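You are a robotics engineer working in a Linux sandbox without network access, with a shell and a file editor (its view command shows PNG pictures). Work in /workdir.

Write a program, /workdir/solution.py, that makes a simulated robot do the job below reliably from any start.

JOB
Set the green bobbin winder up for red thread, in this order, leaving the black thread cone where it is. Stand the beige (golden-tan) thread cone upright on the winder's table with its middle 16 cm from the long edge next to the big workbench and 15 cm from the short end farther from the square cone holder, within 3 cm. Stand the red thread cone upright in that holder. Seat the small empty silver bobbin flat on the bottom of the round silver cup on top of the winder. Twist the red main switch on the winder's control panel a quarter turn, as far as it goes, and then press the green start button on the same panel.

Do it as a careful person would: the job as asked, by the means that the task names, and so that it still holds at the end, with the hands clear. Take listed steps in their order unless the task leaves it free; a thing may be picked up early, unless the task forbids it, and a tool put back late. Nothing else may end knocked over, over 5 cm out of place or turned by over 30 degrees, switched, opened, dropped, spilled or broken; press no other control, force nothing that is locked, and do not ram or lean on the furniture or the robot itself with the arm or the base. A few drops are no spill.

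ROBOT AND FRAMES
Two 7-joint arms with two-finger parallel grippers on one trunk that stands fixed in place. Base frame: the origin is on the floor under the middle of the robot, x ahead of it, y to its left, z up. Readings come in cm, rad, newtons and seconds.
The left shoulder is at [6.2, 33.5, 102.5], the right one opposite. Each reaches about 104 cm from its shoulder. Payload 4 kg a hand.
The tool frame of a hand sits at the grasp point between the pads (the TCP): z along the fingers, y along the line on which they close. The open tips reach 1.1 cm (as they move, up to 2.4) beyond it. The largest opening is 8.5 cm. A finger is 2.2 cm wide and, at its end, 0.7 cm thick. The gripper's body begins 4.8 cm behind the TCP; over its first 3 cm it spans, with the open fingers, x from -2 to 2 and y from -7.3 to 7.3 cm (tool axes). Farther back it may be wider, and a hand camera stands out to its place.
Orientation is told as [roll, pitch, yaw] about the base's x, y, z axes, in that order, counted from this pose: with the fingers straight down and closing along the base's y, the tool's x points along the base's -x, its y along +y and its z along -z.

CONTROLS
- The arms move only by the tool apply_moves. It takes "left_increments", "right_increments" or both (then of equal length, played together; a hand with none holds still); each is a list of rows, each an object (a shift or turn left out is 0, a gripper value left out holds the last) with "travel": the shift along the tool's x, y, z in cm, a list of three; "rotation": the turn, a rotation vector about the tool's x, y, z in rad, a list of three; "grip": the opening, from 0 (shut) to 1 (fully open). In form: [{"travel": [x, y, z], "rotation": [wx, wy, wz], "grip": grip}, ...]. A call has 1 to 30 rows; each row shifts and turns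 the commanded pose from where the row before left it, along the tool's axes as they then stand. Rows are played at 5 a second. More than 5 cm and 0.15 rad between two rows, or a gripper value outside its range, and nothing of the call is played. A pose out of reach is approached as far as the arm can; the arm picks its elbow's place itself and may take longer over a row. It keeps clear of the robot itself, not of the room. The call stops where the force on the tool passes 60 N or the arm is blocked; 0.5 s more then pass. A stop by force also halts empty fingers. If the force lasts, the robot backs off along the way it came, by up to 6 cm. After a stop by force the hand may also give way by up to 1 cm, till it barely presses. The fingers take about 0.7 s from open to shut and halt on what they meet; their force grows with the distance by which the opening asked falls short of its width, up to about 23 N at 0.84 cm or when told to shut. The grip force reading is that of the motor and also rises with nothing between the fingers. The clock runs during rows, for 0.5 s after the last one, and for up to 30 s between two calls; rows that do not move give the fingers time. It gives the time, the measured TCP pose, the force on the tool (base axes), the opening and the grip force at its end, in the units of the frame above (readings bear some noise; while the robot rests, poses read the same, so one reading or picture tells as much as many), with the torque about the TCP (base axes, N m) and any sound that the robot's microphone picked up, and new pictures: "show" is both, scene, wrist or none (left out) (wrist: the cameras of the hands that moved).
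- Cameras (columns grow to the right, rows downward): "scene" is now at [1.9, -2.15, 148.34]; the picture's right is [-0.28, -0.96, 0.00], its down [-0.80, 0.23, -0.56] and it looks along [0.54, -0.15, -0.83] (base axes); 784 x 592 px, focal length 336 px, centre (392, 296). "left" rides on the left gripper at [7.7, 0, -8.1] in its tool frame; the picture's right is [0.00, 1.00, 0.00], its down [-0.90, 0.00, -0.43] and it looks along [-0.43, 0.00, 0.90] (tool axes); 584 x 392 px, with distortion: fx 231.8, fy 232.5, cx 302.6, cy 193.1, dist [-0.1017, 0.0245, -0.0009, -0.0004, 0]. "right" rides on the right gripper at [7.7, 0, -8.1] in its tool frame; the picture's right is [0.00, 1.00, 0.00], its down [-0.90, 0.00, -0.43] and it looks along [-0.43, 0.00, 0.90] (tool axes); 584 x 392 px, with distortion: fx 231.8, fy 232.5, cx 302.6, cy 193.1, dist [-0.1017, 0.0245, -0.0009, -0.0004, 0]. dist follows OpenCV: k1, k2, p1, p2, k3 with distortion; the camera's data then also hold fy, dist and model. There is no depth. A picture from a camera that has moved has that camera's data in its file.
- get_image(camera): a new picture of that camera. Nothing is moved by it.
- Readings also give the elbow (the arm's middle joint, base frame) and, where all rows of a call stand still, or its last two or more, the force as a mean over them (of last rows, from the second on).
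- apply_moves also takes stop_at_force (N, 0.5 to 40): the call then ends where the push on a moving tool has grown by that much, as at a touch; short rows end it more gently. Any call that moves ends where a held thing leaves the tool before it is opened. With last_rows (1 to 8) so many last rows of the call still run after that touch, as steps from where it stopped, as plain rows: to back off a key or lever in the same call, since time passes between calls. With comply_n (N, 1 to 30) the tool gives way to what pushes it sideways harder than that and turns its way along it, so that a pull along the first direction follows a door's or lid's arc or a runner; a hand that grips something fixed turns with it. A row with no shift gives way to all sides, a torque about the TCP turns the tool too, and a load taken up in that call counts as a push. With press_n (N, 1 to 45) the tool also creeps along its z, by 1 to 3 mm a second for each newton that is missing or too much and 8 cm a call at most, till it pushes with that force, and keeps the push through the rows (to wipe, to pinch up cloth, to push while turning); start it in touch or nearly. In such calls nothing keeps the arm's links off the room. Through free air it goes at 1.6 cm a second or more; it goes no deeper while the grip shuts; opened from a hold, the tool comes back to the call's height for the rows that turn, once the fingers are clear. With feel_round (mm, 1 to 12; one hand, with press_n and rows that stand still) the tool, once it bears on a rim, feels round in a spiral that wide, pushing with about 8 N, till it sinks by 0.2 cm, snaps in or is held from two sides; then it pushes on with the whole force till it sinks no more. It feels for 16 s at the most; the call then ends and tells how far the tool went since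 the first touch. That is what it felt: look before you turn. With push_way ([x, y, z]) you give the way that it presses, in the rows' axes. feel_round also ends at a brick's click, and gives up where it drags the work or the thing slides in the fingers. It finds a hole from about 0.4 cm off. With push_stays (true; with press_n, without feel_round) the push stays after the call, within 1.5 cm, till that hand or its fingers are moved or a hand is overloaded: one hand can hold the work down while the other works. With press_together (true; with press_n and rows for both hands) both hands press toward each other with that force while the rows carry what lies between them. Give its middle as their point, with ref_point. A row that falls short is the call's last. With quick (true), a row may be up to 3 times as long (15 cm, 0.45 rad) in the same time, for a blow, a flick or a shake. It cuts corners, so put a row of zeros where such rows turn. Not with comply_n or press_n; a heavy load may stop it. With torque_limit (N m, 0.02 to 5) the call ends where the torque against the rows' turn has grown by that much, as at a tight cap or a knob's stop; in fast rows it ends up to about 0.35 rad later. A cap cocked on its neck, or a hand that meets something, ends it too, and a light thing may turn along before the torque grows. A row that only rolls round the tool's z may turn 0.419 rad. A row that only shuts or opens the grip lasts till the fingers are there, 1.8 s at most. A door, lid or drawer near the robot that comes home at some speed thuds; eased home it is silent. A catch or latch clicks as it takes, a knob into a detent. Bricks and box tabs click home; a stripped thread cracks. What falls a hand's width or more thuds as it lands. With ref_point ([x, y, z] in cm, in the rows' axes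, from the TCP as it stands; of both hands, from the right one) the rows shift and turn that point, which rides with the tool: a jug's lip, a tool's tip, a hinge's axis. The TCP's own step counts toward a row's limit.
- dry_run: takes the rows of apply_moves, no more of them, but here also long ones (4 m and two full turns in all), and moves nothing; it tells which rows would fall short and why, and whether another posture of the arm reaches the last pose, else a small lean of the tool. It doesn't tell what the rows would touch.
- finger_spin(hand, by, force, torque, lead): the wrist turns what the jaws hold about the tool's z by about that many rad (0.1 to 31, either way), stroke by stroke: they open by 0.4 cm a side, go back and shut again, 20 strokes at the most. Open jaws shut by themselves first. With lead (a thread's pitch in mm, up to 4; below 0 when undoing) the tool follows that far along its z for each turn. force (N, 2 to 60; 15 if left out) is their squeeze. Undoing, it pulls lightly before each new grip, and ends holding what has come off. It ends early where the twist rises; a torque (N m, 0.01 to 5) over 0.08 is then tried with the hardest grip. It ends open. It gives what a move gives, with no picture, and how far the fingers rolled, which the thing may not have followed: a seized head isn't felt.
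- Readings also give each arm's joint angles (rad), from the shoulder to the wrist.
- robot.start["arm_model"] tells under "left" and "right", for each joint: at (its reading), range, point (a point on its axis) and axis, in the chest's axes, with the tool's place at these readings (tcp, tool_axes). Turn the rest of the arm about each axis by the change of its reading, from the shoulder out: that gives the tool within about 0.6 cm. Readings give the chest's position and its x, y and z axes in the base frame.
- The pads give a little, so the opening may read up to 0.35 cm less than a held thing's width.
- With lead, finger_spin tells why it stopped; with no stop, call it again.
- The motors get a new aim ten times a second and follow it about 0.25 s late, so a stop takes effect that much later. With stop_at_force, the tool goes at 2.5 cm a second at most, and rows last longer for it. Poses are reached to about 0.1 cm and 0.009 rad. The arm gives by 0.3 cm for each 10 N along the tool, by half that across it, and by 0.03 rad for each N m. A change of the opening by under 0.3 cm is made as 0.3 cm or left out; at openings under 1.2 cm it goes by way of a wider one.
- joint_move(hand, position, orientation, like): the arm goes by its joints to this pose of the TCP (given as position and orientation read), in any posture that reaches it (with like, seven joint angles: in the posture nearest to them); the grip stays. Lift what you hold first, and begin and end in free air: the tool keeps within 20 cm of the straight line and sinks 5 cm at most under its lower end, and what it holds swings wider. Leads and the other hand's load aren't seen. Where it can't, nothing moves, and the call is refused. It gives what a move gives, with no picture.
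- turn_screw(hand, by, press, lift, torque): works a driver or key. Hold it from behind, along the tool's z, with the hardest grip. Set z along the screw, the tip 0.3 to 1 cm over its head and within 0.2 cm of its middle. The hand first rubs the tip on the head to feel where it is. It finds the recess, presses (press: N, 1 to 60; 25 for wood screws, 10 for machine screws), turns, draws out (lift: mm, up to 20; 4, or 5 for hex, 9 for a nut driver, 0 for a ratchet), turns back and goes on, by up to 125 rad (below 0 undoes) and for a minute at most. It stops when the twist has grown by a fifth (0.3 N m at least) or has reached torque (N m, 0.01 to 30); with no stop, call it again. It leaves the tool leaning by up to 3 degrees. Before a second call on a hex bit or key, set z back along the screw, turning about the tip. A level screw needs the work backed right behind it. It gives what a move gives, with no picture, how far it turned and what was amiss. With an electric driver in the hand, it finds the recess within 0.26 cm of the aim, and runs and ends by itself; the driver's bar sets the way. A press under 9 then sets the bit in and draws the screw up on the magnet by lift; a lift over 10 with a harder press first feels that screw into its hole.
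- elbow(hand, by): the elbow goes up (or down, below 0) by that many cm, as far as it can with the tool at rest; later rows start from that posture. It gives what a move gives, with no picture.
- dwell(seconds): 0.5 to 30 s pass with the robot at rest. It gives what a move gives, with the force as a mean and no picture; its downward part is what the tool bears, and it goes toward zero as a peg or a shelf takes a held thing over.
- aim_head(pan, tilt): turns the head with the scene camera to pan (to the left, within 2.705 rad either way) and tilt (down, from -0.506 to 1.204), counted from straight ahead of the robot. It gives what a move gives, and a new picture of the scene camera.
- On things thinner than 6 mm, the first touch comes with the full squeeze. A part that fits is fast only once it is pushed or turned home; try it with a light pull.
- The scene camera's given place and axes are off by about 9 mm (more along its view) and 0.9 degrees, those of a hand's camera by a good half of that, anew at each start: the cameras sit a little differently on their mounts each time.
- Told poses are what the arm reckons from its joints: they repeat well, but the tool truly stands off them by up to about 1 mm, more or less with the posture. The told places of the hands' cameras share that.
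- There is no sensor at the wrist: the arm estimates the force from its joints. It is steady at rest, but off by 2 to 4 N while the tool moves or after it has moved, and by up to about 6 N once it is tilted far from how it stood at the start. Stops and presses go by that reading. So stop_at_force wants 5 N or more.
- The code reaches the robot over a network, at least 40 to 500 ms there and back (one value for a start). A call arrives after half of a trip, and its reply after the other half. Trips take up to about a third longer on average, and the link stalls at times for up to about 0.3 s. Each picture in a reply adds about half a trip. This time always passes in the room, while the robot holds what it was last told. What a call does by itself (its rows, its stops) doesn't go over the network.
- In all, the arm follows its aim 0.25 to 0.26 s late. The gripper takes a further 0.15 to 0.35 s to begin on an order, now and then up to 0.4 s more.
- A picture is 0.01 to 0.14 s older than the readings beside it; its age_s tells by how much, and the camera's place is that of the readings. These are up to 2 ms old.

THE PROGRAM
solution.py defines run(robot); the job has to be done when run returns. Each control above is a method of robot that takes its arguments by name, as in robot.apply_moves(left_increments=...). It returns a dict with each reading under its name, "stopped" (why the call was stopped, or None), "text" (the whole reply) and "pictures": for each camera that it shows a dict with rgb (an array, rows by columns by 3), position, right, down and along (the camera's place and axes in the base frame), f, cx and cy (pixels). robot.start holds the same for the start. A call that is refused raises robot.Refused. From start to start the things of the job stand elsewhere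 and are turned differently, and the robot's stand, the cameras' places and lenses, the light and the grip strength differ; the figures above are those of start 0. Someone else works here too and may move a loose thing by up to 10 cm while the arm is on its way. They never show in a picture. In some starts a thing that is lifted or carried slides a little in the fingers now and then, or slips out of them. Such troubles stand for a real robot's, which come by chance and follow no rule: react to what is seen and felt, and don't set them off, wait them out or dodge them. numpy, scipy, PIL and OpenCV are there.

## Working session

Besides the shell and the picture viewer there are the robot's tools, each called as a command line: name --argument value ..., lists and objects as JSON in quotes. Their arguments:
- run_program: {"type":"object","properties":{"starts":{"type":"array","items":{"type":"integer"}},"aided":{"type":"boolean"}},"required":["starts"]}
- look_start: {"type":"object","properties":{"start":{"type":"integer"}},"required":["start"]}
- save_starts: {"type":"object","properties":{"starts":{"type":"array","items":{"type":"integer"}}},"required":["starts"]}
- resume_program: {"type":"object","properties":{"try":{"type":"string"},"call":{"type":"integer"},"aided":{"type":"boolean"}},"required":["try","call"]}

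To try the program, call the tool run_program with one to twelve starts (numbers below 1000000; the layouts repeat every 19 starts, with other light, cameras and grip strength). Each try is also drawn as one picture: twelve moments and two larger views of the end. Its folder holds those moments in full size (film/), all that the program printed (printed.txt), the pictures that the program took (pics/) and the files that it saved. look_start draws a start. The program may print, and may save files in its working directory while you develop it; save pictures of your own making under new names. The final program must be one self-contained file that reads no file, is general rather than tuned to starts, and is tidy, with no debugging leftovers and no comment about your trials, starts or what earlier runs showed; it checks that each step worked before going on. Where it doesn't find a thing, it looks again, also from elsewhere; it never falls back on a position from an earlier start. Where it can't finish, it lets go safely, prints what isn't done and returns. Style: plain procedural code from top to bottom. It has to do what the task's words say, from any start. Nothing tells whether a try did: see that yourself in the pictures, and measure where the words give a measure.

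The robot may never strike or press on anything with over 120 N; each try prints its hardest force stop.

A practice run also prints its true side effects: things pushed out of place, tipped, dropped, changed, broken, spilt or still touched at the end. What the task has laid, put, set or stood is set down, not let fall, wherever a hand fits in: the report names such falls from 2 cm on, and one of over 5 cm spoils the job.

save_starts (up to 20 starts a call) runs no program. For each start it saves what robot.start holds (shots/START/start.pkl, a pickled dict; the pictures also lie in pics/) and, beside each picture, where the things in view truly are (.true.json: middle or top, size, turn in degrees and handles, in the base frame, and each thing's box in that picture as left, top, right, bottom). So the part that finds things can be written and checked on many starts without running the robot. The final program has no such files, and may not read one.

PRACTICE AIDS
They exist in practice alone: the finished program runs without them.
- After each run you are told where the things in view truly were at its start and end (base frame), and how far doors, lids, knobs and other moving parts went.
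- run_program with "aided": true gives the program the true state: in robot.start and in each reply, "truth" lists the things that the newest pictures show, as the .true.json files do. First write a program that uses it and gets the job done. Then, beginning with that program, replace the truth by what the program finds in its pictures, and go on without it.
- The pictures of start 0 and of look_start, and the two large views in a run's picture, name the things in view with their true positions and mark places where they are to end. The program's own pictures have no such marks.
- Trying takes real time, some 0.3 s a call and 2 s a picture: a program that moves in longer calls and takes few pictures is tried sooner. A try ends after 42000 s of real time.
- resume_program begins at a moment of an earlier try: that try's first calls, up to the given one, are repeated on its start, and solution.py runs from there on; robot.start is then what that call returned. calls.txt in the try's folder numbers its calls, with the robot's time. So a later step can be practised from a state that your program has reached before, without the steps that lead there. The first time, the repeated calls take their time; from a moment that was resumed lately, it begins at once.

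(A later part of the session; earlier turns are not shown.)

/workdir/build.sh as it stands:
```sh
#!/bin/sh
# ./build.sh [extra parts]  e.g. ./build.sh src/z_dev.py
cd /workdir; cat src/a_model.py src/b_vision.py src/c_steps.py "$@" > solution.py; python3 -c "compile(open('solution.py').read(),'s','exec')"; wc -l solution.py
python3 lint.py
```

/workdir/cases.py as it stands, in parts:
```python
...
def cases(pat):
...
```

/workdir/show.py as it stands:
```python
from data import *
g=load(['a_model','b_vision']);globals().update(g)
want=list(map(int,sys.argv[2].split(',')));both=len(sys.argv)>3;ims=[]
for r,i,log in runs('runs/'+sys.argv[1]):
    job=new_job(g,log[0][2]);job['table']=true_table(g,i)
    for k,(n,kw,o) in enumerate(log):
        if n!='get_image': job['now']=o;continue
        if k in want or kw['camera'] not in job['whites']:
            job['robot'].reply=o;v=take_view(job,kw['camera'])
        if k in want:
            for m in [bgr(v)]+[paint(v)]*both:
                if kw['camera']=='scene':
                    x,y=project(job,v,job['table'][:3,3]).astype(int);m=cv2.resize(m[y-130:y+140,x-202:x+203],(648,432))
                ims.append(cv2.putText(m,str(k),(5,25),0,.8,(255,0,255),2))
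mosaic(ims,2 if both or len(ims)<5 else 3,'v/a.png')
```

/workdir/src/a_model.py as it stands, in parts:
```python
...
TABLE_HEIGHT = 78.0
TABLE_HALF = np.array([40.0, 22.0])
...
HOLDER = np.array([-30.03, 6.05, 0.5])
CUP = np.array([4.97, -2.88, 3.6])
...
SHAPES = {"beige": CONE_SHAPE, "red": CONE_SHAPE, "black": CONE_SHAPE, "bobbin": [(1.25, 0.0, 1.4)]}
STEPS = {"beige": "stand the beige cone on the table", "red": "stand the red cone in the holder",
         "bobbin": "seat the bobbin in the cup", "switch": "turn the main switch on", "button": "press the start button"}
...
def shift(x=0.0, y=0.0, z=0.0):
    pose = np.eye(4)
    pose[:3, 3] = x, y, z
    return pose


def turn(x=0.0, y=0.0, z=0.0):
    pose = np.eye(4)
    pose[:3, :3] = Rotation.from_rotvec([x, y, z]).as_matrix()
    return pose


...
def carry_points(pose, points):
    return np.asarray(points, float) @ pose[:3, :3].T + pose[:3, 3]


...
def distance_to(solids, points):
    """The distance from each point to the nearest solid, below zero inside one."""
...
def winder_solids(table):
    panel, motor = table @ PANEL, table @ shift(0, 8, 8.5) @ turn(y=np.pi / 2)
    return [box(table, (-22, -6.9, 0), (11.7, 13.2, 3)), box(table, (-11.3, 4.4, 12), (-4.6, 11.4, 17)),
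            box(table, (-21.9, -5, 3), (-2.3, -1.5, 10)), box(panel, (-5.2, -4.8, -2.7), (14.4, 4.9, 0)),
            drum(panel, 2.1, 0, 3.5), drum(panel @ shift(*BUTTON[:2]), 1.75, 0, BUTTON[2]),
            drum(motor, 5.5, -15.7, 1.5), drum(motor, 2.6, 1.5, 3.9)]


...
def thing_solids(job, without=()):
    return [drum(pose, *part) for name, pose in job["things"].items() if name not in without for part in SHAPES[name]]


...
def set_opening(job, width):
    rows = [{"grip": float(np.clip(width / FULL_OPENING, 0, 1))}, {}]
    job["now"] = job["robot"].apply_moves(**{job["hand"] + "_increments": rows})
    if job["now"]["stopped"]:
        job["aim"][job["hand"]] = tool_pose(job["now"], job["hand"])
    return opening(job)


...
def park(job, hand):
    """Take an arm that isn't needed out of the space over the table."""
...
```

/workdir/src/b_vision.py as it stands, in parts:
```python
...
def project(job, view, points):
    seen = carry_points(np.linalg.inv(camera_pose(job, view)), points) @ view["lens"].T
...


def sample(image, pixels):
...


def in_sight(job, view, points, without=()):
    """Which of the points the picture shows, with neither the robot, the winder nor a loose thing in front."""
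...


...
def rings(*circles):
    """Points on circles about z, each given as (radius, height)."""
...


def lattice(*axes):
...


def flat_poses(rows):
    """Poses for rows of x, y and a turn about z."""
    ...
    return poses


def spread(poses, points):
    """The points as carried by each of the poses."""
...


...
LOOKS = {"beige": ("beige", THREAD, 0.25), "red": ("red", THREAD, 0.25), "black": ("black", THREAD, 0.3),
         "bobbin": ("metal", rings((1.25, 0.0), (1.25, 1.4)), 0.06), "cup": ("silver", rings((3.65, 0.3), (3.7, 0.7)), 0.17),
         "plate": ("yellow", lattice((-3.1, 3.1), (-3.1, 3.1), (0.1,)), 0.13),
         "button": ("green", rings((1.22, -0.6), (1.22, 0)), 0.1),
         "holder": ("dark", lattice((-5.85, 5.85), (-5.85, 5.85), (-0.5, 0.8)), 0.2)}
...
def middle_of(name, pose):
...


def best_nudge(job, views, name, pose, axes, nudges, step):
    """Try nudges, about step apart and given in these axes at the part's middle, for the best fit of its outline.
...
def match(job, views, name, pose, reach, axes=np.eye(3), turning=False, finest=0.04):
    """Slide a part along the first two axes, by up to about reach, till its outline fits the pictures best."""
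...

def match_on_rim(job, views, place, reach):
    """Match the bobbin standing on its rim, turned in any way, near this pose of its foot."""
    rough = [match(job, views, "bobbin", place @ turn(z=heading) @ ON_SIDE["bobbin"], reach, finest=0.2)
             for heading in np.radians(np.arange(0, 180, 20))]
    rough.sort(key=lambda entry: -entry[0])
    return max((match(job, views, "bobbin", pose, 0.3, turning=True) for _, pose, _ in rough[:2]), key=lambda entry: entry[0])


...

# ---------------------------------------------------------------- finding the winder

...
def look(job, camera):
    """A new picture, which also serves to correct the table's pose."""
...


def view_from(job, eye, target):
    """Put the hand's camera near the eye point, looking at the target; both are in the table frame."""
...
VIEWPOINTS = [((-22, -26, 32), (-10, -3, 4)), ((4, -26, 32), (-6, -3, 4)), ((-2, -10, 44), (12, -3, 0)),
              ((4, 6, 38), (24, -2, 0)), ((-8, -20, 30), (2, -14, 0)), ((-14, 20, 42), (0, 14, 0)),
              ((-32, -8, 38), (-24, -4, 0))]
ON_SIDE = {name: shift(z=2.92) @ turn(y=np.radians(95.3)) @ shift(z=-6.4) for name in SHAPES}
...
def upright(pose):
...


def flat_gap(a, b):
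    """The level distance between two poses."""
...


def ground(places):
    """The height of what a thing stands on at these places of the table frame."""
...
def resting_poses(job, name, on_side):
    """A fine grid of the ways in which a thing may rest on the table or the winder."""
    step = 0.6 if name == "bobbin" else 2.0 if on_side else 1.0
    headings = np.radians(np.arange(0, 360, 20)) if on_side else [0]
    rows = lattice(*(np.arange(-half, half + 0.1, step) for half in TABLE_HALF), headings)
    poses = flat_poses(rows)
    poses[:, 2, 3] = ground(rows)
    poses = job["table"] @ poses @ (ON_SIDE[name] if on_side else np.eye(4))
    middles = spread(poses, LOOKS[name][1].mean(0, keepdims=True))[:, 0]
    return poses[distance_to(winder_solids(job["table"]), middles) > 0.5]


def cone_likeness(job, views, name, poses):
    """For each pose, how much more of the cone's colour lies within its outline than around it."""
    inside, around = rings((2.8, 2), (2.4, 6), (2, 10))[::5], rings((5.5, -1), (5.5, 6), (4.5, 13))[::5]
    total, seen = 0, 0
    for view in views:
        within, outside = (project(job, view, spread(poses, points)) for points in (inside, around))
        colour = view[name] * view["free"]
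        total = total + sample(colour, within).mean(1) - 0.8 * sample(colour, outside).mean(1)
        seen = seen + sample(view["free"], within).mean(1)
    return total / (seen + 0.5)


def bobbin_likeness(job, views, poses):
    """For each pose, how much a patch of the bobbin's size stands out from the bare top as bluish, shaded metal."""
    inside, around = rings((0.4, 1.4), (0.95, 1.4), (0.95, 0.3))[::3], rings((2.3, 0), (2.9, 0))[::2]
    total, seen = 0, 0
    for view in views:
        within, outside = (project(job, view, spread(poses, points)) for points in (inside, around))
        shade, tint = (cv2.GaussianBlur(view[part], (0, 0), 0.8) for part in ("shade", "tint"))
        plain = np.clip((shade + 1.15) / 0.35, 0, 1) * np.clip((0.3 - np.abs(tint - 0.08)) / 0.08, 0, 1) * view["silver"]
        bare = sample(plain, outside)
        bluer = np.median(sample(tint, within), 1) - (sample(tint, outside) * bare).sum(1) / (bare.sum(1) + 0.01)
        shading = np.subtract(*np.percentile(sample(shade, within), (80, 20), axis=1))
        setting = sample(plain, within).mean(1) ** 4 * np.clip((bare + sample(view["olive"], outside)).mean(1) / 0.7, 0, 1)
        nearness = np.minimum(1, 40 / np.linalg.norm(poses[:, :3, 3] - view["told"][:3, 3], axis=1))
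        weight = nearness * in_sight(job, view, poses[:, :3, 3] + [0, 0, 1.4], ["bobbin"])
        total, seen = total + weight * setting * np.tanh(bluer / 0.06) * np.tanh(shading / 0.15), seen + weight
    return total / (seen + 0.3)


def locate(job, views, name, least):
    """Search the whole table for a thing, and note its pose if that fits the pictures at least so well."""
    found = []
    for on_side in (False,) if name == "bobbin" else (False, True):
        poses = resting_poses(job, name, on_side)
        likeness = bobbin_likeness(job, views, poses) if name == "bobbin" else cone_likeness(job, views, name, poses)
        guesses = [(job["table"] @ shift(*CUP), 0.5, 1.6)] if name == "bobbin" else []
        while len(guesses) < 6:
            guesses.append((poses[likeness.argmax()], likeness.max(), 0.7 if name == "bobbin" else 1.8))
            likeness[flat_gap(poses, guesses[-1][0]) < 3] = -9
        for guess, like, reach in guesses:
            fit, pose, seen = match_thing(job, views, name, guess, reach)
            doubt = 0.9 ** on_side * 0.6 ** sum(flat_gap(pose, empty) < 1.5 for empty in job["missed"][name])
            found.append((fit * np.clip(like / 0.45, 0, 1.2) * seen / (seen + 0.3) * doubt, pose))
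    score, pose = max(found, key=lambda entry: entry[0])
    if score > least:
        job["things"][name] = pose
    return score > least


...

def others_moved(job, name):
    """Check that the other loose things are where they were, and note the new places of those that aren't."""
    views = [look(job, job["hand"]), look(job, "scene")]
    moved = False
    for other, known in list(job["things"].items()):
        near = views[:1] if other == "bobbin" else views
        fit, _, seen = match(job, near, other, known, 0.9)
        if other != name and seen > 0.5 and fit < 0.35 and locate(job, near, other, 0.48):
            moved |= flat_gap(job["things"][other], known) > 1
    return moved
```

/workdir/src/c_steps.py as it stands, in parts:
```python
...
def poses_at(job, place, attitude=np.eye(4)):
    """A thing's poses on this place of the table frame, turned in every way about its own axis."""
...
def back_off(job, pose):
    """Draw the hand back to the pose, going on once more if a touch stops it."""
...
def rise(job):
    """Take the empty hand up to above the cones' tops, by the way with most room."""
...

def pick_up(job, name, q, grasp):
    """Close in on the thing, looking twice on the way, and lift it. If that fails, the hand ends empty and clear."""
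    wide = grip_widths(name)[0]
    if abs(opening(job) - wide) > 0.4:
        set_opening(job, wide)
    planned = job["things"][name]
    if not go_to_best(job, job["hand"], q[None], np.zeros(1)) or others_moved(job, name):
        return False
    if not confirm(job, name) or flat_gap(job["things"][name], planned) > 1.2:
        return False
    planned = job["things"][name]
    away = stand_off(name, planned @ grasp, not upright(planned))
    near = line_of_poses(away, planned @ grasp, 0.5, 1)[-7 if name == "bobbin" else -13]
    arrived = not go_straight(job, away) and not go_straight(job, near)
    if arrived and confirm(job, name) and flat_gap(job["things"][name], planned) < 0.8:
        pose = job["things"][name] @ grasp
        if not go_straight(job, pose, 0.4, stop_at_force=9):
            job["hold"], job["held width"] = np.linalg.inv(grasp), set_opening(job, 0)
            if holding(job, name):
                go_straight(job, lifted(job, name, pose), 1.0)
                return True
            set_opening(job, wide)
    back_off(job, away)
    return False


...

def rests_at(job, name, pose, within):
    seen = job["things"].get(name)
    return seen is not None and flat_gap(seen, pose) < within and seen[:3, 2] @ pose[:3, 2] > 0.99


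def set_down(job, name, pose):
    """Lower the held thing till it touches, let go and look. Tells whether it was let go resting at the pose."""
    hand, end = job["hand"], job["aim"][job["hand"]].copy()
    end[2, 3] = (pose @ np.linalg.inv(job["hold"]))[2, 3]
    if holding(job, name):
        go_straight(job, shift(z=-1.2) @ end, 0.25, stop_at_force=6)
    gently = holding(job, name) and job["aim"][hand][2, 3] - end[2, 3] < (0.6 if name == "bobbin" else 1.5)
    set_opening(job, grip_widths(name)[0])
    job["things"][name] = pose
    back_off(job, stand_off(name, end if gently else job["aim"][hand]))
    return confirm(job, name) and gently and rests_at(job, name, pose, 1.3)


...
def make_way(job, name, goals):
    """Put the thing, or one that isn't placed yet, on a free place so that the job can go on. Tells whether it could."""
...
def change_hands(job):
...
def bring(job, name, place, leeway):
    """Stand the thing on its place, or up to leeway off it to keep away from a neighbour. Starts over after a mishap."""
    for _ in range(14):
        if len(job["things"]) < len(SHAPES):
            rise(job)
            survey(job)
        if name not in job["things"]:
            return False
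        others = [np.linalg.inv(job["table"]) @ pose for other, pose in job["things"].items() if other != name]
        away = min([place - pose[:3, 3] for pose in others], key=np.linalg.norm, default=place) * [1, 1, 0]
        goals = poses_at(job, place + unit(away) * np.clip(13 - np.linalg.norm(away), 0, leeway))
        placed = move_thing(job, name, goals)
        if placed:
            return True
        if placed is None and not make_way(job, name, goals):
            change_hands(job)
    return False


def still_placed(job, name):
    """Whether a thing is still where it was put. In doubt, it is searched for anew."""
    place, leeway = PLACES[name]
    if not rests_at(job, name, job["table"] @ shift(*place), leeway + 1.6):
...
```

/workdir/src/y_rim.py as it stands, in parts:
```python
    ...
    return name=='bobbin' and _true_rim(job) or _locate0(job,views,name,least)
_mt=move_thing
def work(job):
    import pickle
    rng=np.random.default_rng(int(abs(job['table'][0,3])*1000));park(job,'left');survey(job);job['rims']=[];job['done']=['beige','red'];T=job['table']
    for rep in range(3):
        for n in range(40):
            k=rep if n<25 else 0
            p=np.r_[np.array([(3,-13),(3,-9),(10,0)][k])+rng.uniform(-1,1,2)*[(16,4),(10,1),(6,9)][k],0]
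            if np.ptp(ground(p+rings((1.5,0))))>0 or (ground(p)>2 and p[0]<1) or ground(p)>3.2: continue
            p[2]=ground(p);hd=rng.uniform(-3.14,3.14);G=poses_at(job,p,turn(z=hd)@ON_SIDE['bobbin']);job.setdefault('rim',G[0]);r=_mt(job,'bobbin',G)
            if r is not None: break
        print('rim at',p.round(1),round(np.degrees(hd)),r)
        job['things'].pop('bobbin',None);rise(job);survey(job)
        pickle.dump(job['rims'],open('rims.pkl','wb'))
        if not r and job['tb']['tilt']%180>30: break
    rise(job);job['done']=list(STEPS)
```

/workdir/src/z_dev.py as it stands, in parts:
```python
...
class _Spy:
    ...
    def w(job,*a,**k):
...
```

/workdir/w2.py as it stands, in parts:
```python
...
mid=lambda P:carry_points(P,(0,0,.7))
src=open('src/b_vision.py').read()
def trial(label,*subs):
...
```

```bash
cd /workdir && python3 - <<'EOF'
b=open('src/b_vision.py').read()
i=b.index('def match_on_rim(');j=b.index('# ---------------------------------------------------------------- finding the winder')
b=b[:i]+b[j:]
i=b.index('def bobbin_likeness(');j=b.index('def others_moved(')
b=b[:i]+'''def bobbin_likeness(job, views, poses, on_side):
    """For each pose, how much a patch of the bobbin's size stands out as shaded metal: bluish if flat, else dark."""
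    inside = (rings((0.3, 0), (0.7, 0.55), (0.7, -0.55)) if on_side else rings((0.4, 0.7), (0.95, 0.7), (0.95, -0.4)))[::3]
    around = (rings((3.0, -0.65)) if on_side else rings((2.3, -0.7), (2.9, -0.7)))[::2]
    middles, total, seen = spread(poses, np.array([[0, 0, 0.7]])), 0, 0
    for view in views:
        within, outside = (project(job, view, middles + points) for points in (inside, around))
        shade, tint = (cv2.GaussianBlur(view[part], (0, 0), 0.8) for part in ("shade", "tint"))
        plain = np.clip((0.3 - np.abs(tint - 0.08)) / 0.08, 0, 1) * view["silver"]
        dark, dim, bright = np.percentile(sample(shade, within), (20, 40, 80), axis=1)
        if on_side:
            apart = np.maximum(np.tanh((sample(shade, outside) - dim[:, None]) / 0.25), 1 - sample(plain, outside))
            alike = sample(plain, within).mean(1) * np.sort(apart, 1)[:, :8].mean(1)
        else:
            plain *= np.clip((shade + 1.15) / 0.35, 0, 1)
            bare = sample(plain, outside)
            bluer = np.median(sample(tint, within), 1) - (sample(tint, outside) * bare).sum(1) / (bare.sum(1) + 0.01)
            setting = np.clip((bare + sample(view["olive"], outside)).mean(1) / 0.7, 0, 1)
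            alike = sample(plain, within).mean(1) ** 4 * setting * np.tanh(bluer / 0.06)
        nearness = np.minimum(1, 40 / np.linalg.norm(middles[:, 0] - view["told"][:3, 3], axis=1))
        weight = nearness * in_sight(job, view, middles[:, 0] + [0, 0, 0.7], ["bobbin"])
        total, seen = total + weight * alike * np.tanh((bright - dark) / 0.15), seen + weight
    return total / (seen + 0.3) - 0.25 * on_side


def match_cone(job, views, name, pose, reach):
    """Match a cone near this pose. It may also lean on something, if that fits clearly better."""
    flat = free = match(job, views, name, pose, reach, turning=not upright(pose))
    if 0.2 < flat[0] < 0.8:
        for step in (0.6, 0.5, 0.4, 0.3, 0.25, 0.2, 0.15, 0.1):
            nudges = np.array([shift(*row[:3]) @ turn(*row[3:] / 5) for row in step * lattice(*[(-1, 0, 1)] * 5)])
            free = best_nudge(job, views, name, free[1], free[1][:3, :3], nudges, step)
    floor = carry_points(free[1], rings((3.5, 0), (2.5, 10.8)))[:, 2].min() - TABLE_HEIGHT
    return free if free[0] > max(flat[0] + 0.15, 0.55) and -0.6 < floor < 4.2 else flat


def match_bobbin(job, views, name, pose, reach):
    """Match the bobbin near this pose, flat or on its rim. A flat one has to fit clearly better to count as flat."""
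    place = carry_points(np.linalg.inv(job["table"]), middle_of(name, pose))
    foot = job["table"] @ shift(*place[:2], ground(place))
    rough = sorted((match(job, views, name, foot @ turn(z=heading) @ ON_SIDE[name], reach, finest=0.2)
                    for heading in np.radians(np.arange(0, 180, 20))), key=lambda found: -found[0])
    choices = [(0.0, match(job, views, name, found[1], 0.3, turning=True)) for found in rough[:2]]
    choices.append((-0.06, match(job, views, name, pose if upright(pose) else foot, reach)))
    if not upright(pose):
        choices.append((0.08, match(job, views, name, pose, 0.4, turning=True)))
    return max(choices, key=lambda choice: choice[0] + choice[1][0])[1]


def match_thing(job, views, name, pose, reach):
    return (match_bobbin if name == "bobbin" else match_cone)(job, views, name, pose, reach)


def locate(job, views, name, least):
    """Search the whole table for a thing, and note its pose if that fits the pictures at least so well."""
    found, small = [], name == "bobbin"
    for on_side in (False, True):
        poses = resting_poses(job, name, on_side)
        likeness = bobbin_likeness(job, views, poses, on_side) if small else cone_likeness(job, views, name, poses)
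        guesses = [(job["table"] @ shift(*CUP), 0.4, 1.8)] if small and not on_side else []
        while len(guesses) < 6:
            guesses.append((poses[likeness.argmax()], likeness.max(), 1.1 if small else 1.8))
            likeness[flat_gap(poses, guesses[-1][0]) < 3] = -9
        for guess, like, reach in guesses:
            fit, pose, seen = match_thing(job, views, name, guess, reach)
            misses = sum(flat_gap(pose, empty) < 1.5 and upright(pose) == upright(empty) for empty in job["missed"][name])
            doubt = (1.0 if upright(pose) else 0.9) * 0.6 ** misses
            found.append((fit * np.clip(like / 0.45, 0, 1.2) * seen / (seen + 0.3) * doubt, pose))
    score, pose = max(found, key=lambda entry: entry[0])
    if score > least:
        job["things"][name] = pose
    return score > least


def survey(job):
    """Look the table over from more and more sides till no thing is missing."""
    views = []
    for viewpoint in VIEWPOINTS:
        if view_from(job, *viewpoint):
            views.append(look(job, job["hand"]))
        last = viewpoint is VIEWPOINTS[-1]
        if len(views) > 2 or views and last:
            overview = [look(job, "scene")]
            for name in [name for name in SHAPES if name not in job["things"]]:
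                locate(job, views + overview * (name in ("beige", "red")), name, 0.12 if last else 0.36)
            if len(job["things"]) == len(SHAPES):
                return


def confirm(job, name):
    """Measure a thing anew from where the hand is. If it isn't about where it was thought to be, forget its pose."""
    known = job["things"][name]
    for _ in range(2):
        fit, pose, seen = match_thing(job, [look(job, job["hand"])], name, known, 2.3)
        if fit > (0.56 if flat_gap(pose, known) > 0.8 else 0.38 if upright(pose) else 0.3):
            job["things"][name] = pose
            return True
    job["missed"][name].append(job["things"].pop(name))
    return False


'''+b[j:]
x=b[b.index('    step = 0.6 if name == "bobbin" else 2.0 if on_side'):b.index('def cone_likeness')]
y='''    small = name == "bobbin"
    step = 0.6 if small else 2.0 if on_side else 1.0
    headings = np.radians(np.arange(0, 360, 20)) if on_side and not small else [0]
    rows = lattice(*(np.arange(-half, half + 0.1, step) for half in TABLE_HALF), headings)
    poses = flat_poses(rows)
    poses[:, 2, 3] = ground(rows)
    poses = job["table"] @ poses @ (ON_SIDE[name] if on_side else np.eye(4))
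    middles = spread(poses, LOOKS[name][1].mean(0, keepdims=True))[:, 0]
    free = distance_to(winder_solids(job["table"]) + thing_solids(job, [name]) * small, middles) > 0.5
    return poses[free & ~(small & (np.abs(rows[:, :2] - HOLDER[:2]).max(1) < 6.8))]


'''
b=b.replace(x,y)
open('src/b_vision.py','w').write(b)
c=open('src/c_steps.py').read()
x=c[c.index('def rests_at('):c.index('def set_down(')];c=c.replace(x,'')
c=c.replace('def pick_up(','''def rests_at(job, name, pose, within, slant=0.14):
    """Whether the thing was last seen this near to the pose, with its axis no more than slant off."""
    seen = job["things"].get(name)
    return seen is not None and flat_gap(seen, pose) < within and seen[:3, 2] @ pose[:3, 2] > np.cos(slant)


def pick_up(''')
c=c.replace('''or flat_gap(job["things"][name], planned) > 1.2:''','''or not rests_at(job, name, planned, 1.2, 0.25):''')
c=c.replace('''and flat_gap(job["things"][name], planned) < 0.8:''','''and rests_at(job, name, planned, 0.8, 0.25):''')
open('src/c_steps.py','w').write(c)
EOF
cat > w4.py <<'EOF'
# whole locate on the first three survey views: score of the winner, and of the best wrong candidate
from cases import *
src=open('src/b_vision.py').read().replace("    score, pose = max(found,","    job['found']=found\n    score, pose = max(found,");exec(src,g);globals().update(g)
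mid=lambda P:carry_points(P,(0,0,.7))
for kind,r,ks,job,view,P,sc in cases(sys.argv[1]):
    if P is None: continue
    V=[view(k) for k in ks[:3]];o=f"{r.replace('_start','_')} {ks[0]} {'F' if upright(P) else 'R'}"
    if kind=='close':
        Q=P.copy();Q[2,3]=78+ground((np.linalg.inv(job['table'])@P)[:3,3])+(0 if upright(P) else 1.25)
        f,p,s=match_thing(job,V,'bobbin',shift(.15,.1)@Q,2.3);e=np.linalg.norm(mid(p)-mid(P))
        if upright(p)!=upright(P) or e>.4 or f<(.45 if upright(P) else .33): print('close',o,f'{f:.2f} up{upright(p)} err {e:.2f}')
        continue
    S=[view(sc)]
    for n in('beige','red','black'):
        locate(job,V+S*(n!='black'),n,.12);s=max(x[0] for x in job['found'])
        if s<.45: o+=f' {n} {s:.2f}'
    locate(job,V,'bobbin',0);F=sorted(job['found'],key=lambda x:-x[0]);t=[x for x in F if np.linalg.norm(mid(x[1])-mid(P))<1.2];w=[x for x in F if np.linalg.norm(mid(x[1])-mid(P))>=1.2][0]
    u=(np.linalg.inv(job['table'])@w[1])[:2,3]
    print(o,f"{t[0][0]:.2f}{'' if upright(t[0][1])==upright(P) else '!!'}" if t else 'NONE',f"vs {w[0]:.2f}({u[0]:.0f},{u[1]:.0f})",flush=True)
EOF
export OMP_NUM_THREADS=1; time (python3 w4.py '00[89]*' > o1 & python3 w4.py '01*' > o2; wait); cat o1 o2 | grep -v close | sed 's/0\././g' | paste - - -;  cat o1 o2 | grep close
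```

```text
008_0 10 F .69 vs .24(-23,-7)	008_0 38 F .72 vs .38(-23,-6)	008_0 139 F .65 vs .32(34,11)
008_18 9 F .66 vs .23(5,-5)	008_9 9 F .54 vs .24(-16,13)	008_9 41 F .49 vs .25(-17,13)
009_20 11 F .78 vs .31(-16,13)	009_21 9 F .64 vs .22(5,-5)	009_22 7 F black .25 .73 vs .30(-14,13)
009_22 112 R .34 vs .33(-16,13)	009_22 156 R .30 vs .27(-17,13)	009_23 7 F .71 vs .27(-15,13)
009_23 89 F .74 vs .24(-5,-9)	009_24 11 F .70 vs .21(7,-5)	009_25 9 F .50 vs .27(21,-5)
009_26 4 F .74 vs .36(-15,23)	009_27 9 F .66 vs .27(-16,13)	009_28 9 F .38 vs .25(40,9)
009_29 7 F .60 vs .24(-25,-6)	010_40 8 F .62 vs .17(-16,20)	010_40 72 F .61 vs .23(5,-5)
010_40 104 F .57 vs .22(-16,13)	010_48 7 F .58 vs .21(5,-5)	010_48 74 R .33 vs .25(-16,13)
010_48 106 F .70 vs .28(-16,13)	010_52 11 F black .38 .29 vs .29(3,-2)	010_52 41 F black .44 .36 vs .22(7,-5)
010_52 119 R black .41 .41 vs .22(7,-4)	010_52 175 R black .39 .37 vs .31(-17,14)	010_54 9 F .64 vs .25(-16,23)
011_57 8 F .70 vs .24(5,-5)	011_57 45 R .45 vs .27(17,-8)	011_57 80 R .34 vs .26(17,-9)
011_57 111 R .31 vs .27(-16,13)	011_61 8 F black .31 .77 vs .25(5,-5)	011_61 63 R black .32 .24 vs .28(-16,13)
011_61 93 R black .33 .49 vs .27(-16,23)	011_61 124 R black .32 .63 vs .29(-16,13)	011_68 9 F .64 vs .31(-17,14)
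011_68 41 R .68 vs .22(-16,21)	011_68 70 R .47 vs .27(-16,13)	011_68 100 R .66 vs .27(-16,13)
011_72 9 F .63 vs .30(-17,13)	011_72 40 R .54 vs .23(5,-5)	011_72 70 R .47 vs .24(5,-5)
011_72 100 F .69 vs .27(-16,13)	011_83 5 F .54 vs .28(21,-9)	011_83 39 R .48 vs .32(22,-9)
011_83 71 R .38 vs .26(5,-5)	011_83 104 R black .45 .25!! vs .26(5,-5)	
close 010_52 94 F 0.66 upFalse err 0.78
close 010_52 115 R 0.82 upFalse err 0.46
close 010_52 135 R 0.32 upFalse err 0.08
close 010_52 153 F 0.58 upTrue err 0.48
close 011_61 102 R 0.32 upFalse err 0.17
close 011_61 120 R 0.32 upFalse err 0.34
close 011_68 37 R 0.79 upFalse err 0.49
real	6m30.871s
user	10m26.933s
sys	0m1.168s
```

```bash
cd /workdir; python3 show.py 009_start22 7,10,13 p && python3 -c "
import cv2
cv2.imwrite('v/a.png',cv2.resize(cv2.imread('v/a.png'),None,fx=.8,fy=.8))"
```

```text
(no output)
```

View /workdir/v/a.png

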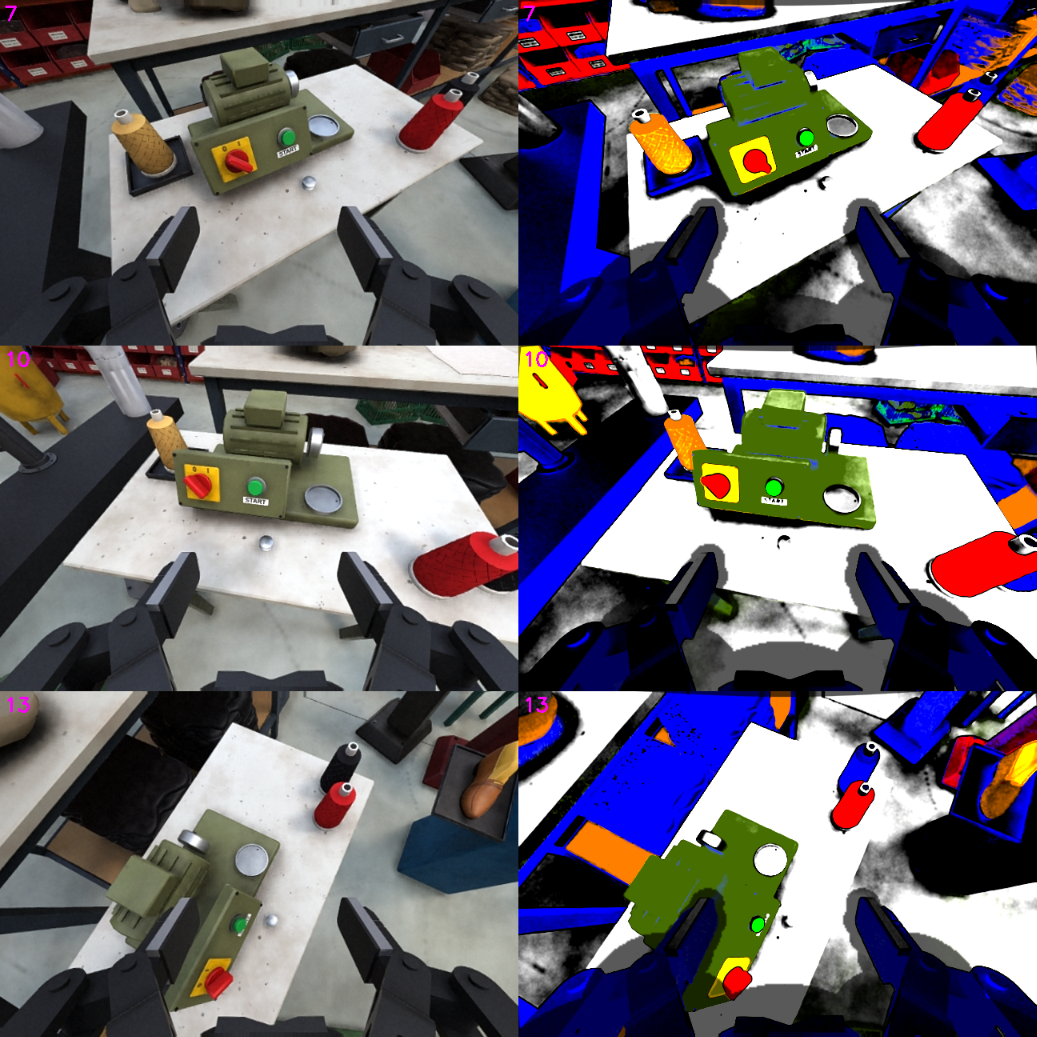

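```bash
cd /workdir && python3 - <<'EOF'
b=open('src/b_vision.py').read()
x='''        colour = view[name] * view["free"]
        total = total + sample(colour, within).mean(1) - 0.8 * sample(colour, outside).mean(1)
        seen = seen + sample(view["free"], within).mean(1)
'''
y='''        colour = view[name] * view["free"]
        total = total + sample(colour, within).mean(1) - 0.8 * sample(colour, outside).mean(1)
        seen = seen + sample(view["free"] * (1 - view["beige" if name == "red" else "red"]), within).mean(1)
'''
assert x in b;b=b.replace(x,y)
b=b.replace('''    job["missed"][name].append(job["things"].pop(name))
    return False
''','''    forget(job, name)
    return False
''').replace('''def confirm(''','''def forget(job, name):
    """Have the thing searched for anew, with less trust in the place where it was thought to be."""
    if name in job["things"]:
        job["missed"][name].append(job["things"].pop(name))


def confirm(''')
open('src/b_vision.py','w').write(b)
c=open('src/c_steps.py').read()
x='''            set_opening(job, wide)
    back_off(job, away)
'''
y='''            set_opening(job, wide)
        forget(job, name)
    back_off(job, away)
'''
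assert x in c;c=c.replace(x,y)
x='''        if placed is None and not make_way(job, name, goals):
            change_hands(job)
'''
y='''        if placed is None and not make_way(job, name, goals):
            dead_ends += 1
            if dead_ends == 5:
                break
            if dead_ends % 2 == 0:
                change_hands(job)
            forget(job, name)
'''
assert x in c;c=c.replace(x,y).replace('''    for _ in range(14):
''','''    dead_ends = 0
    for _ in range(16):
''')
open('src/c_steps.py','w').write(c)
open('src/y_rim2.py','w').write('''

_mt=move_thing
def work(job):
    rng=np.random.default_rng(int(abs(job['table'][0,3])*1000));park(job,'left');survey(job);job['done']=['beige','red'];T=job['table']
    for rep in range(2):
        for k in range(rep+1):
          if 'bobbin' not in job['things']: rise(job);survey(job)
          for n in range(30):
            p=np.r_[np.array([(3,-13),(3,-8.7)][k])+rng.uniform(-1,1,2)*[(16,4),(10,.3)][k],0]
            hd=rng.uniform(-3.14,3.14);G=poses_at(job,p,turn(z=hd)@ON_SIDE['bobbin']);r=_mt(job,'bobbin',G)
            if r is not None: break
        print('rim at',p.round(1),round(np.degrees(hd)),r)
        job['things'].pop('bobbin',None)
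        print('cup',bring(job,'bobbin',CUP,0),[t['tilt'] for t in job['robot'].truth if t['name']=='bobbin'])
    rise(job);job['done']=list(STEPS)
''')
EOF
./build.sh src/y_rim2.py src/z_dev.py
```

```text
1461 solution.py
unused []
```

run_program --starts '[98,101,107,111]' --aided true

```text
start 98: the program ran to its end; ended at 529 s after 225 calls; force stops 0; side effects: none; picture: runs/012_start98/film.png
truly, at the start (base frame, cm): thread cone middle [38.4, 1.3, 84.9], turned 0.0 degrees; winder table top [68.3, -5.0, 78.0], turned 180.0 degrees; thread cone middle [92.0, -19.3, 84.4], turned 70.0 degrees; bobbin middle [63.5, -17.6, 78.7], turned 156.0 degrees; bobbin winder cup top [73.3, -8.0, 81.6], turned 0.0 degrees; bobbin winder main switch middle [51.5, -13.3, 87.4], turned to -0.0 degrees (shut 0.0, open 90.0); bobbin winder start button middle [61.0, -12.5, 87.5], slid to -0.0 (shut 0.0, open 0.4); bobbin winder drive wheel middle [70.6, 3.0, 86.5], turned to -0.0 degrees (shut 0.0, open 360.0); bobbin winder turning cup middle [73.3, -8.0, 81.5], turned to 0.0 degrees (shut 0.0, open 360.0)
truly, at the end (base frame, cm): thread cone middle [38.4, 1.3, 84.9], turned 0.0 degrees; winder table top [68.3, -5.0, 78.0], turned 180.0 degrees; thread cone middle [92.0, -19.3, 84.4], turned 70.0 degrees; bobbin middle [73.3, -8.1, 82.3], turned -97.0 degrees; bobbin winder cup top [73.3, -8.0, 81.6], turned 1.0 degrees; bobbin winder main switch middle [51.5, -13.3, 87.4], turned to -0.0 degrees (shut 0.0, open 90.0); bobbin winder start button middle [61.0, -12.5, 87.5], slid to -0.0 (shut 0.0, open 0.4); bobbin winder drive wheel middle [70.6, 3.0, 86.5], turned to -0.0 degrees (shut 0.0, open 360.0); bobbin winder turning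 cup middle [73.3, -8.0, 81.5], turned to 1.2 degrees (shut 0.0, open 360.0); bagged pair middle [63.1, 61.1, 104.5], turned 69.0 degrees; thread cone middle [101.2, -17.2, 84.4], turned 90.0 degrees; bagged pair middle [68.2, 50.3, 93.4], turned -21.0 degrees
truly, parts that move: bobbin winder main switch turns from 0 (shut) to 90 (open) degrees: -0 at the start, -0 to -0 on the way, -0 at the end; bobbin winder start button slides from 0 (shut) to 4 (open) mm: -0 at the start, -0 to -0 on the way, -0 at the end; bobbin winder drive wheel turns from 0 (shut) to 360 (open) degrees: -0 at the start, -0 to -0 on the way, -0 at the end; bobbin winder turning cup turns from 0 (shut) to 360 (open) degrees: 0 at the start, 0 to 1.2 on the way, 1.2 at the end
#15 locate black -> False
rim at [ 10.2 -10.6   0. ] -133 True
#54 move_thing bobbin -> None
#75 move_thing bobbin -> False
#75 make_way bobbin -> True
#80 move_thing bobbin -> False
cup True [0]
#116 stopped in row 22 (right hand): the held thing left the tool; the comm 
#116 carry bobbin -> None
#120 confirm bobbin -> False fit 0.11 seen 0.8
rim at [ 2.1 -8.7  0. ] -91 False
#177 locate bobbin -> False
#181 move_thing bobbin -> None
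#204 make_way bobbin -> True
cup True [180]
All done
cpu 185

start 101: the program ran to its end; ended at 1551 s after 413 calls; force stops 0; side effects: none; picture: runs/012_start101/film.png
truly, at the start (base frame, cm): thread cone middle [35.3, -11.3, 84.9], turned 3.0 degrees; winder table top [65.6, -15.4, 78.0], turned -177.0 degrees; thread cone middle [89.2, -22.1, 84.4], turned -130.0 degrees; bobbin winder cone holder top [35.3, -11.3, 78.5], turned 3.0 degrees; bobbin middle [75.8, -23.2, 78.7], turned 124.0 degrees; bobbin winder cup top [70.8, -18.1, 81.6], turned 3.0 degrees; bobbin winder main switch middle [49.4, -24.9, 87.4], turned to -0.0 degrees (shut 0.0, open 90.0); bobbin winder start button middle [58.8, -23.4, 87.5], slid to -0.0 (shut 0.0, open 0.4); bobbin winder drive wheel middle [67.4, -7.3, 86.5], turned to -0.0 degrees (shut 0.0, open 360.0); bagged pair middle [61.8, 39.7, 93.4], turned -17.0 degrees; bobbin winder turning cup middle [70.8, -18.1, 81.5], turned to 0.0 degrees (shut 0.0, open 360.0)
truly, at the end (base frame, cm): thread cone middle [35.3, -11.3, 84.9], turned 3.0 degrees; winder table top [65.6, -15.4, 78.0], turned -177.0 degrees; thread cone middle [89.2, -22.1, 84.4], turned -130.0 degrees; bobbin middle [70.7, -18.1, 82.3], turned -64.0 degrees; bobbin winder cup top [70.8, -18.1, 81.6], turned 4.0 degrees; bobbin winder main switch middle [49.4, -24.9, 87.4], turned to -0.0 degrees (shut 0.0, open 90.0); bobbin winder start button middle [58.8, -23.4, 87.5], slid to -0.0 (shut 0.0, open 0.4); bobbin winder turning cup middle [70.8, -18.1, 81.5], turned to 0.9 degrees (shut 0.0, open 360.0); bobbin winder drive wheel middle [67.4, -7.3, 86.5], turned to -0.0 degrees (shut 0.0, open 360.0); thread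 cone middle [99.3, -25.4, 84.4], turned 93.0 degrees; lining scraps middle [41.7, 53.3, 92.5], turned 88.0 degrees; bagged pair middle [44.6, 82.9, 93.9], turned -168.0 degrees
truly, parts that move: bobbin winder main switch turns from 0 (shut) to 90 (open) degrees: -0 at the start, -0 to -0 on the way, -0 at the end; bobbin winder start button slides from 0 (shut) to 4 (open) mm: -0 at the start, -0 to -0 on the way, -0 at the end; bobbin winder drive wheel turns from 0 (shut) to 360 (open) degrees: -0 at the start, -0 to -0 on the way, -0 at the end; bobbin winder turning cup turns from 0 (shut) to 360 (open) degrees: 0 at the start, 0 to 0.9 on the way, 0.9 at the end; heel nailer ram slides from 0 (shut) to 170 (open) mm: -0 at the start, -0 to -0 on the way, -0 at the end
-> None
#182 make_way bobbin -> False
#189 change_hands  -> None
#198 locate bobbin -> False
#204 locate bobbin -> False
#208 locate bobbin -> False
#214 locate bobbin -> False
#220 move_thing bobbin -> None
#220 move_thing bobbin -> None
#220 move_thing bobbin -> None
#220 move_thing bobbin -> None
#220 move_thing bobbin -> None
#220 move_thing bobbin -> None
#220 move_thing bobbin -> None
#220 move_thing bobbin -> None
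#220 move_thing bobbin -> None
#220 move_thing bobbin -> None
#220 move_thing bobbin -> None
#220 move_thing bobbin -> None
#220 make_way bobbin -> False
cup False [90]
rim at [-6.  -8.9  0. ] 4 None
#229 locate bobbin -> False
#235 locate bobbin -> False
#239 locate bobbin -> False
#245 locate bobbin -> False
#251 move_thing bobbin -> None
#251 move_thing bobbin -> None
#251 move_thing bobbin -> None
#251 move_thing bobbin -> None
#251 move_thing bobbin -> None
#251 move_thing bobbin -> None
#251 move_thing bobbin -> None
#251 move_thing bobbin -> None
#251 move_thing bobbin -> None
#251 move_thing bobbin -> None
#251 move_thing bobbin -> None
#251 move_thing bobbin -> None
#251 make_way bobbin -> False
#260 locate bobbin -> False
#266 locate bobbin -> False
#270 locate bobbin -> False
#276 locate bobbin -> False
#290 confirm bobbin -> False fit 0.27 seen 1.0
#290 move_thing bobbin -> False
#300 locate bobbin -> False
#306 locate bobbin -> False
#310 locate bobbin -> False
#316 locate bobbin -> False
#322 move_thing bobbin -> None
#322 move_thing bobbin -> None
#322 move_thing bobbin -> None
#322 move_thing bobbin -> None
#322 move_thing bobbin -> None
#322 move_thing bobbin -> None
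#322 move_thing bobbin -> None
#322 move_thing bobbin -> None
#322 move_thing bobbin -> None
#322 move_thing bobbin -> None
#322 move_thing bobbin -> None
#322 move_thing bobbin -> None
#322 make_way bobbin -> False
#324 change_hands  -> None
#324 view_from  -> False
#324 view_from  -> False
#334 locate bobbin -> False
#337 locate bobbin -> False
#340 move_thing bobbin -> None
#340 make_way bobbin -> False
#340 view_from  -> False
#340 view_from  -> False
#347 locate bobbin -> False
#350 locate bobbin -> False
#353 move_thing bobbin -> None
#353 move_thing bobbin -> None
#353 move_thing bobbin -> None
#353 move_thing bobbin -> None
#353 move_thing bobbin -> None
#353 make_way bobbin -> False
#357 change_hands  -> None
#366 locate bobbin -> False
#372 locate bobbin -> False
#376 locate bobbin -> False
#382 locate bobbin -> False
cup True [180]
All done
cpu 907

start 107: the program ran to its end; ended at 485 s after 224 calls; force stops 0; side effects: none; picture: runs/012_start107/film.png
truly, at the start (base frame, cm): thread cone middle [39.4, 2.8, 84.9], turned 6.0 degrees; winder table top [69.8, -0.2, 78.0], turned -174.0 degrees; thread cone middle [89.4, -5.7, 84.4], turned 121.0 degrees; bobbin middle [64.3, -19.9, 78.7], turned -87.0 degrees; bobbin winder cup top [75.1, -2.7, 81.6], turned 6.0 degrees; bobbin winder main switch middle [54.0, -10.3, 87.4], turned to -0.0 degrees (shut 0.0, open 90.0); bobbin winder start button middle [63.3, -8.5, 87.5], slid to -0.0 (shut 0.0, open 0.4); bobbin winder drive wheel middle [71.3, 8.0, 86.5], turned to -0.0 degrees (shut 0.0, open 360.0); bobbin winder turning cup middle [75.1, -2.7, 81.5], turned to 0.0 degrees (shut 0.0, open 360.0)
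truly, at the end (base frame, cm): thread cone middle [39.4, 2.8, 84.9], turned 6.0 degrees; winder table top [69.8, -0.2, 78.0], turned -174.0 degrees; thread cone middle [89.4, -5.7, 84.4], turned 121.0 degrees; bobbin middle [75.1, -2.8, 82.3], turned 134.0 degrees; bobbin winder cup top [75.1, -2.7, 81.6], turned 6.0 degrees; bobbin winder main switch middle [54.0, -10.3, 87.4], turned to -0.0 degrees (shut 0.0, open 90.0); bobbin winder start button middle [63.3, -8.5, 87.5], slid to -0.0 (shut 0.0, open 0.4); bobbin winder drive wheel middle [71.3, 8.0, 86.5], turned to -0.0 degrees (shut 0.0, open 360.0); bobbin winder turning cup middle [75.1, -2.7, 81.5], turned to 0.1 degrees (shut 0.0, open 360.0); thread cone middle [103.8, -9.0, 84.4], turned 96.0 degrees; bagged pair middle [57.7, 65.0, 104.5], turned 75.0 degrees
truly, parts that move: bobbin winder main switch turns from 0 (shut) to 90 (open) degrees: -0 at the start, -0 to -0 on the way, -0 at the end; bobbin winder start button slides from 0 (shut) to 4 (open) mm: -0 at the start, -0 to -0 on the way, -0 at the end; bobbin winder drive wheel turns from 0 (shut) to 360 (open) degrees: -0 at the start, -0 to -0 on the way, -0 at the end; bobbin winder turning cup turns from 0 (shut) to 360 (open) degrees: 0 at the start, 0 to 0.6 on the way, 0.1 at the end
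rim at [-11.7 -13.6   0. ] -115 True
#50 locate bobbin -> False
#56 locate bobbin -> False
#62 move_thing bobbin -> None
#83 make_way bobbin -> True
cup True [0]
rim at [10.8 -8.9  0. ] 163 True
#160 move_thing bobbin -> None
#160 move_thing bobbin -> None
#160 move_thing bobbin -> None
#181 make_way bobbin -> True
#181 move_thing bobbin -> None
#203 make_way bobbin -> True
cup True [180]
All done
cpu 189

start 111: the program ran to its end; ended at 551 s after 222 calls; force stops 0; side effects: none; picture: runs/012_start111/film.png
truly, at the start (base frame, cm): thread cone middle [32.7, -1.9, 84.9], turned -3.0 degrees; winder table top [62.3, -9.6, 78.0], turned 177.0 degrees; thread cone middle [83.6, -21.9, 84.4], turned 158.0 degrees; bobbin winder cone holder top [32.7, -1.9, 78.5], turned -3.0 degrees; bobbin middle [56.1, -28.6, 78.7], turned 138.0 degrees; bobbin winder cup top [67.1, -12.9, 81.6], turned -3.0 degrees; bobbin winder main switch middle [45.1, -17.1, 87.4], turned to -0.0 degrees (shut 0.0, open 90.0); bobbin winder start button middle [54.6, -16.8, 87.5], slid to -0.0 (shut 0.0, open 0.4); bobbin winder drive wheel middle [65.0, -1.8, 86.5], turned to -0.0 degrees (shut 0.0, open 360.0); bobbin winder turning cup middle [67.1, -12.9, 81.5], turned to 0.0 degrees (shut 0.0, open 360.0)
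truly, at the end (base frame, cm): thread cone middle [32.7, -1.9, 84.9], turned -3.0 degrees; winder table top [62.3, -9.6, 78.0], turned 177.0 degrees; thread cone middle [83.6, -21.9, 84.4], turned 158.0 degrees; bobbin middle [67.1, -12.9, 82.3], turned 47.0 degrees; bobbin winder cup top [67.1, -12.9, 81.6], turned 0.0 degrees; bobbin winder main switch middle [45.1, -17.1, 87.4], turned to -0.0 degrees (shut 0.0, open 90.0); bobbin winder start button middle [54.6, -16.8, 87.5], slid to -0.0 (shut 0.0, open 0.4); bobbin winder turning cup middle [67.1, -12.9, 81.5], turned to 3.1 degrees (shut 0.0, open 360.0); bobbin winder drive wheel middle [65.0, -1.8, 86.5], turned to -0.0 degrees (shut 0.0, open 360.0); lining scraps middle [46.7, 61.5, 92.5], turned 81.0 degrees; thread cone middle [94.5, -23.5, 84.4], turned 87.0 degrees; bagged pair middle [60.4, 56.6, 104.5], turned 66.0 degrees
truly, parts that move: bobbin winder main switch turns from 0 (shut) to 90 (open) degrees: -0 at the start, -0 to -0 on the way, -0 at the end; bobbin winder start button slides from 0 (shut) to 4 (open) mm: -0 at the start, -0 to -0 on the way, -0 at the end; bobbin winder drive wheel turns from 0 (shut) to 360 (open) degrees: -0 at the start, -0 to -0 on the way, -0 at the end; bobbin winder turning cup turns from 0 (shut) to 360 (open) degrees: 0 at the start, 0 to 3.1 on the way, 3.1 at the end
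rim at [  2.5 -15.1   0. ] -72 True
cup True [0]
rim at [ 7.7 -8.7  0. ] 177 True
#128 locate bobbin -> False
#132 locate bobbin -> False
#138 move_thing bobbin -> None
#138 move_thing bobbin -> None
#138 move_thing bobbin -> None
#138 move_thing bobbin -> None
#159 make_way bobbin -> True
#180 move_thing bobbin -> False
#185 confirm bobbin -> False fit 0.36 seen 0.8
#185 move_thing bobbin -> False
cup True [180]
All done
cpu 183
```

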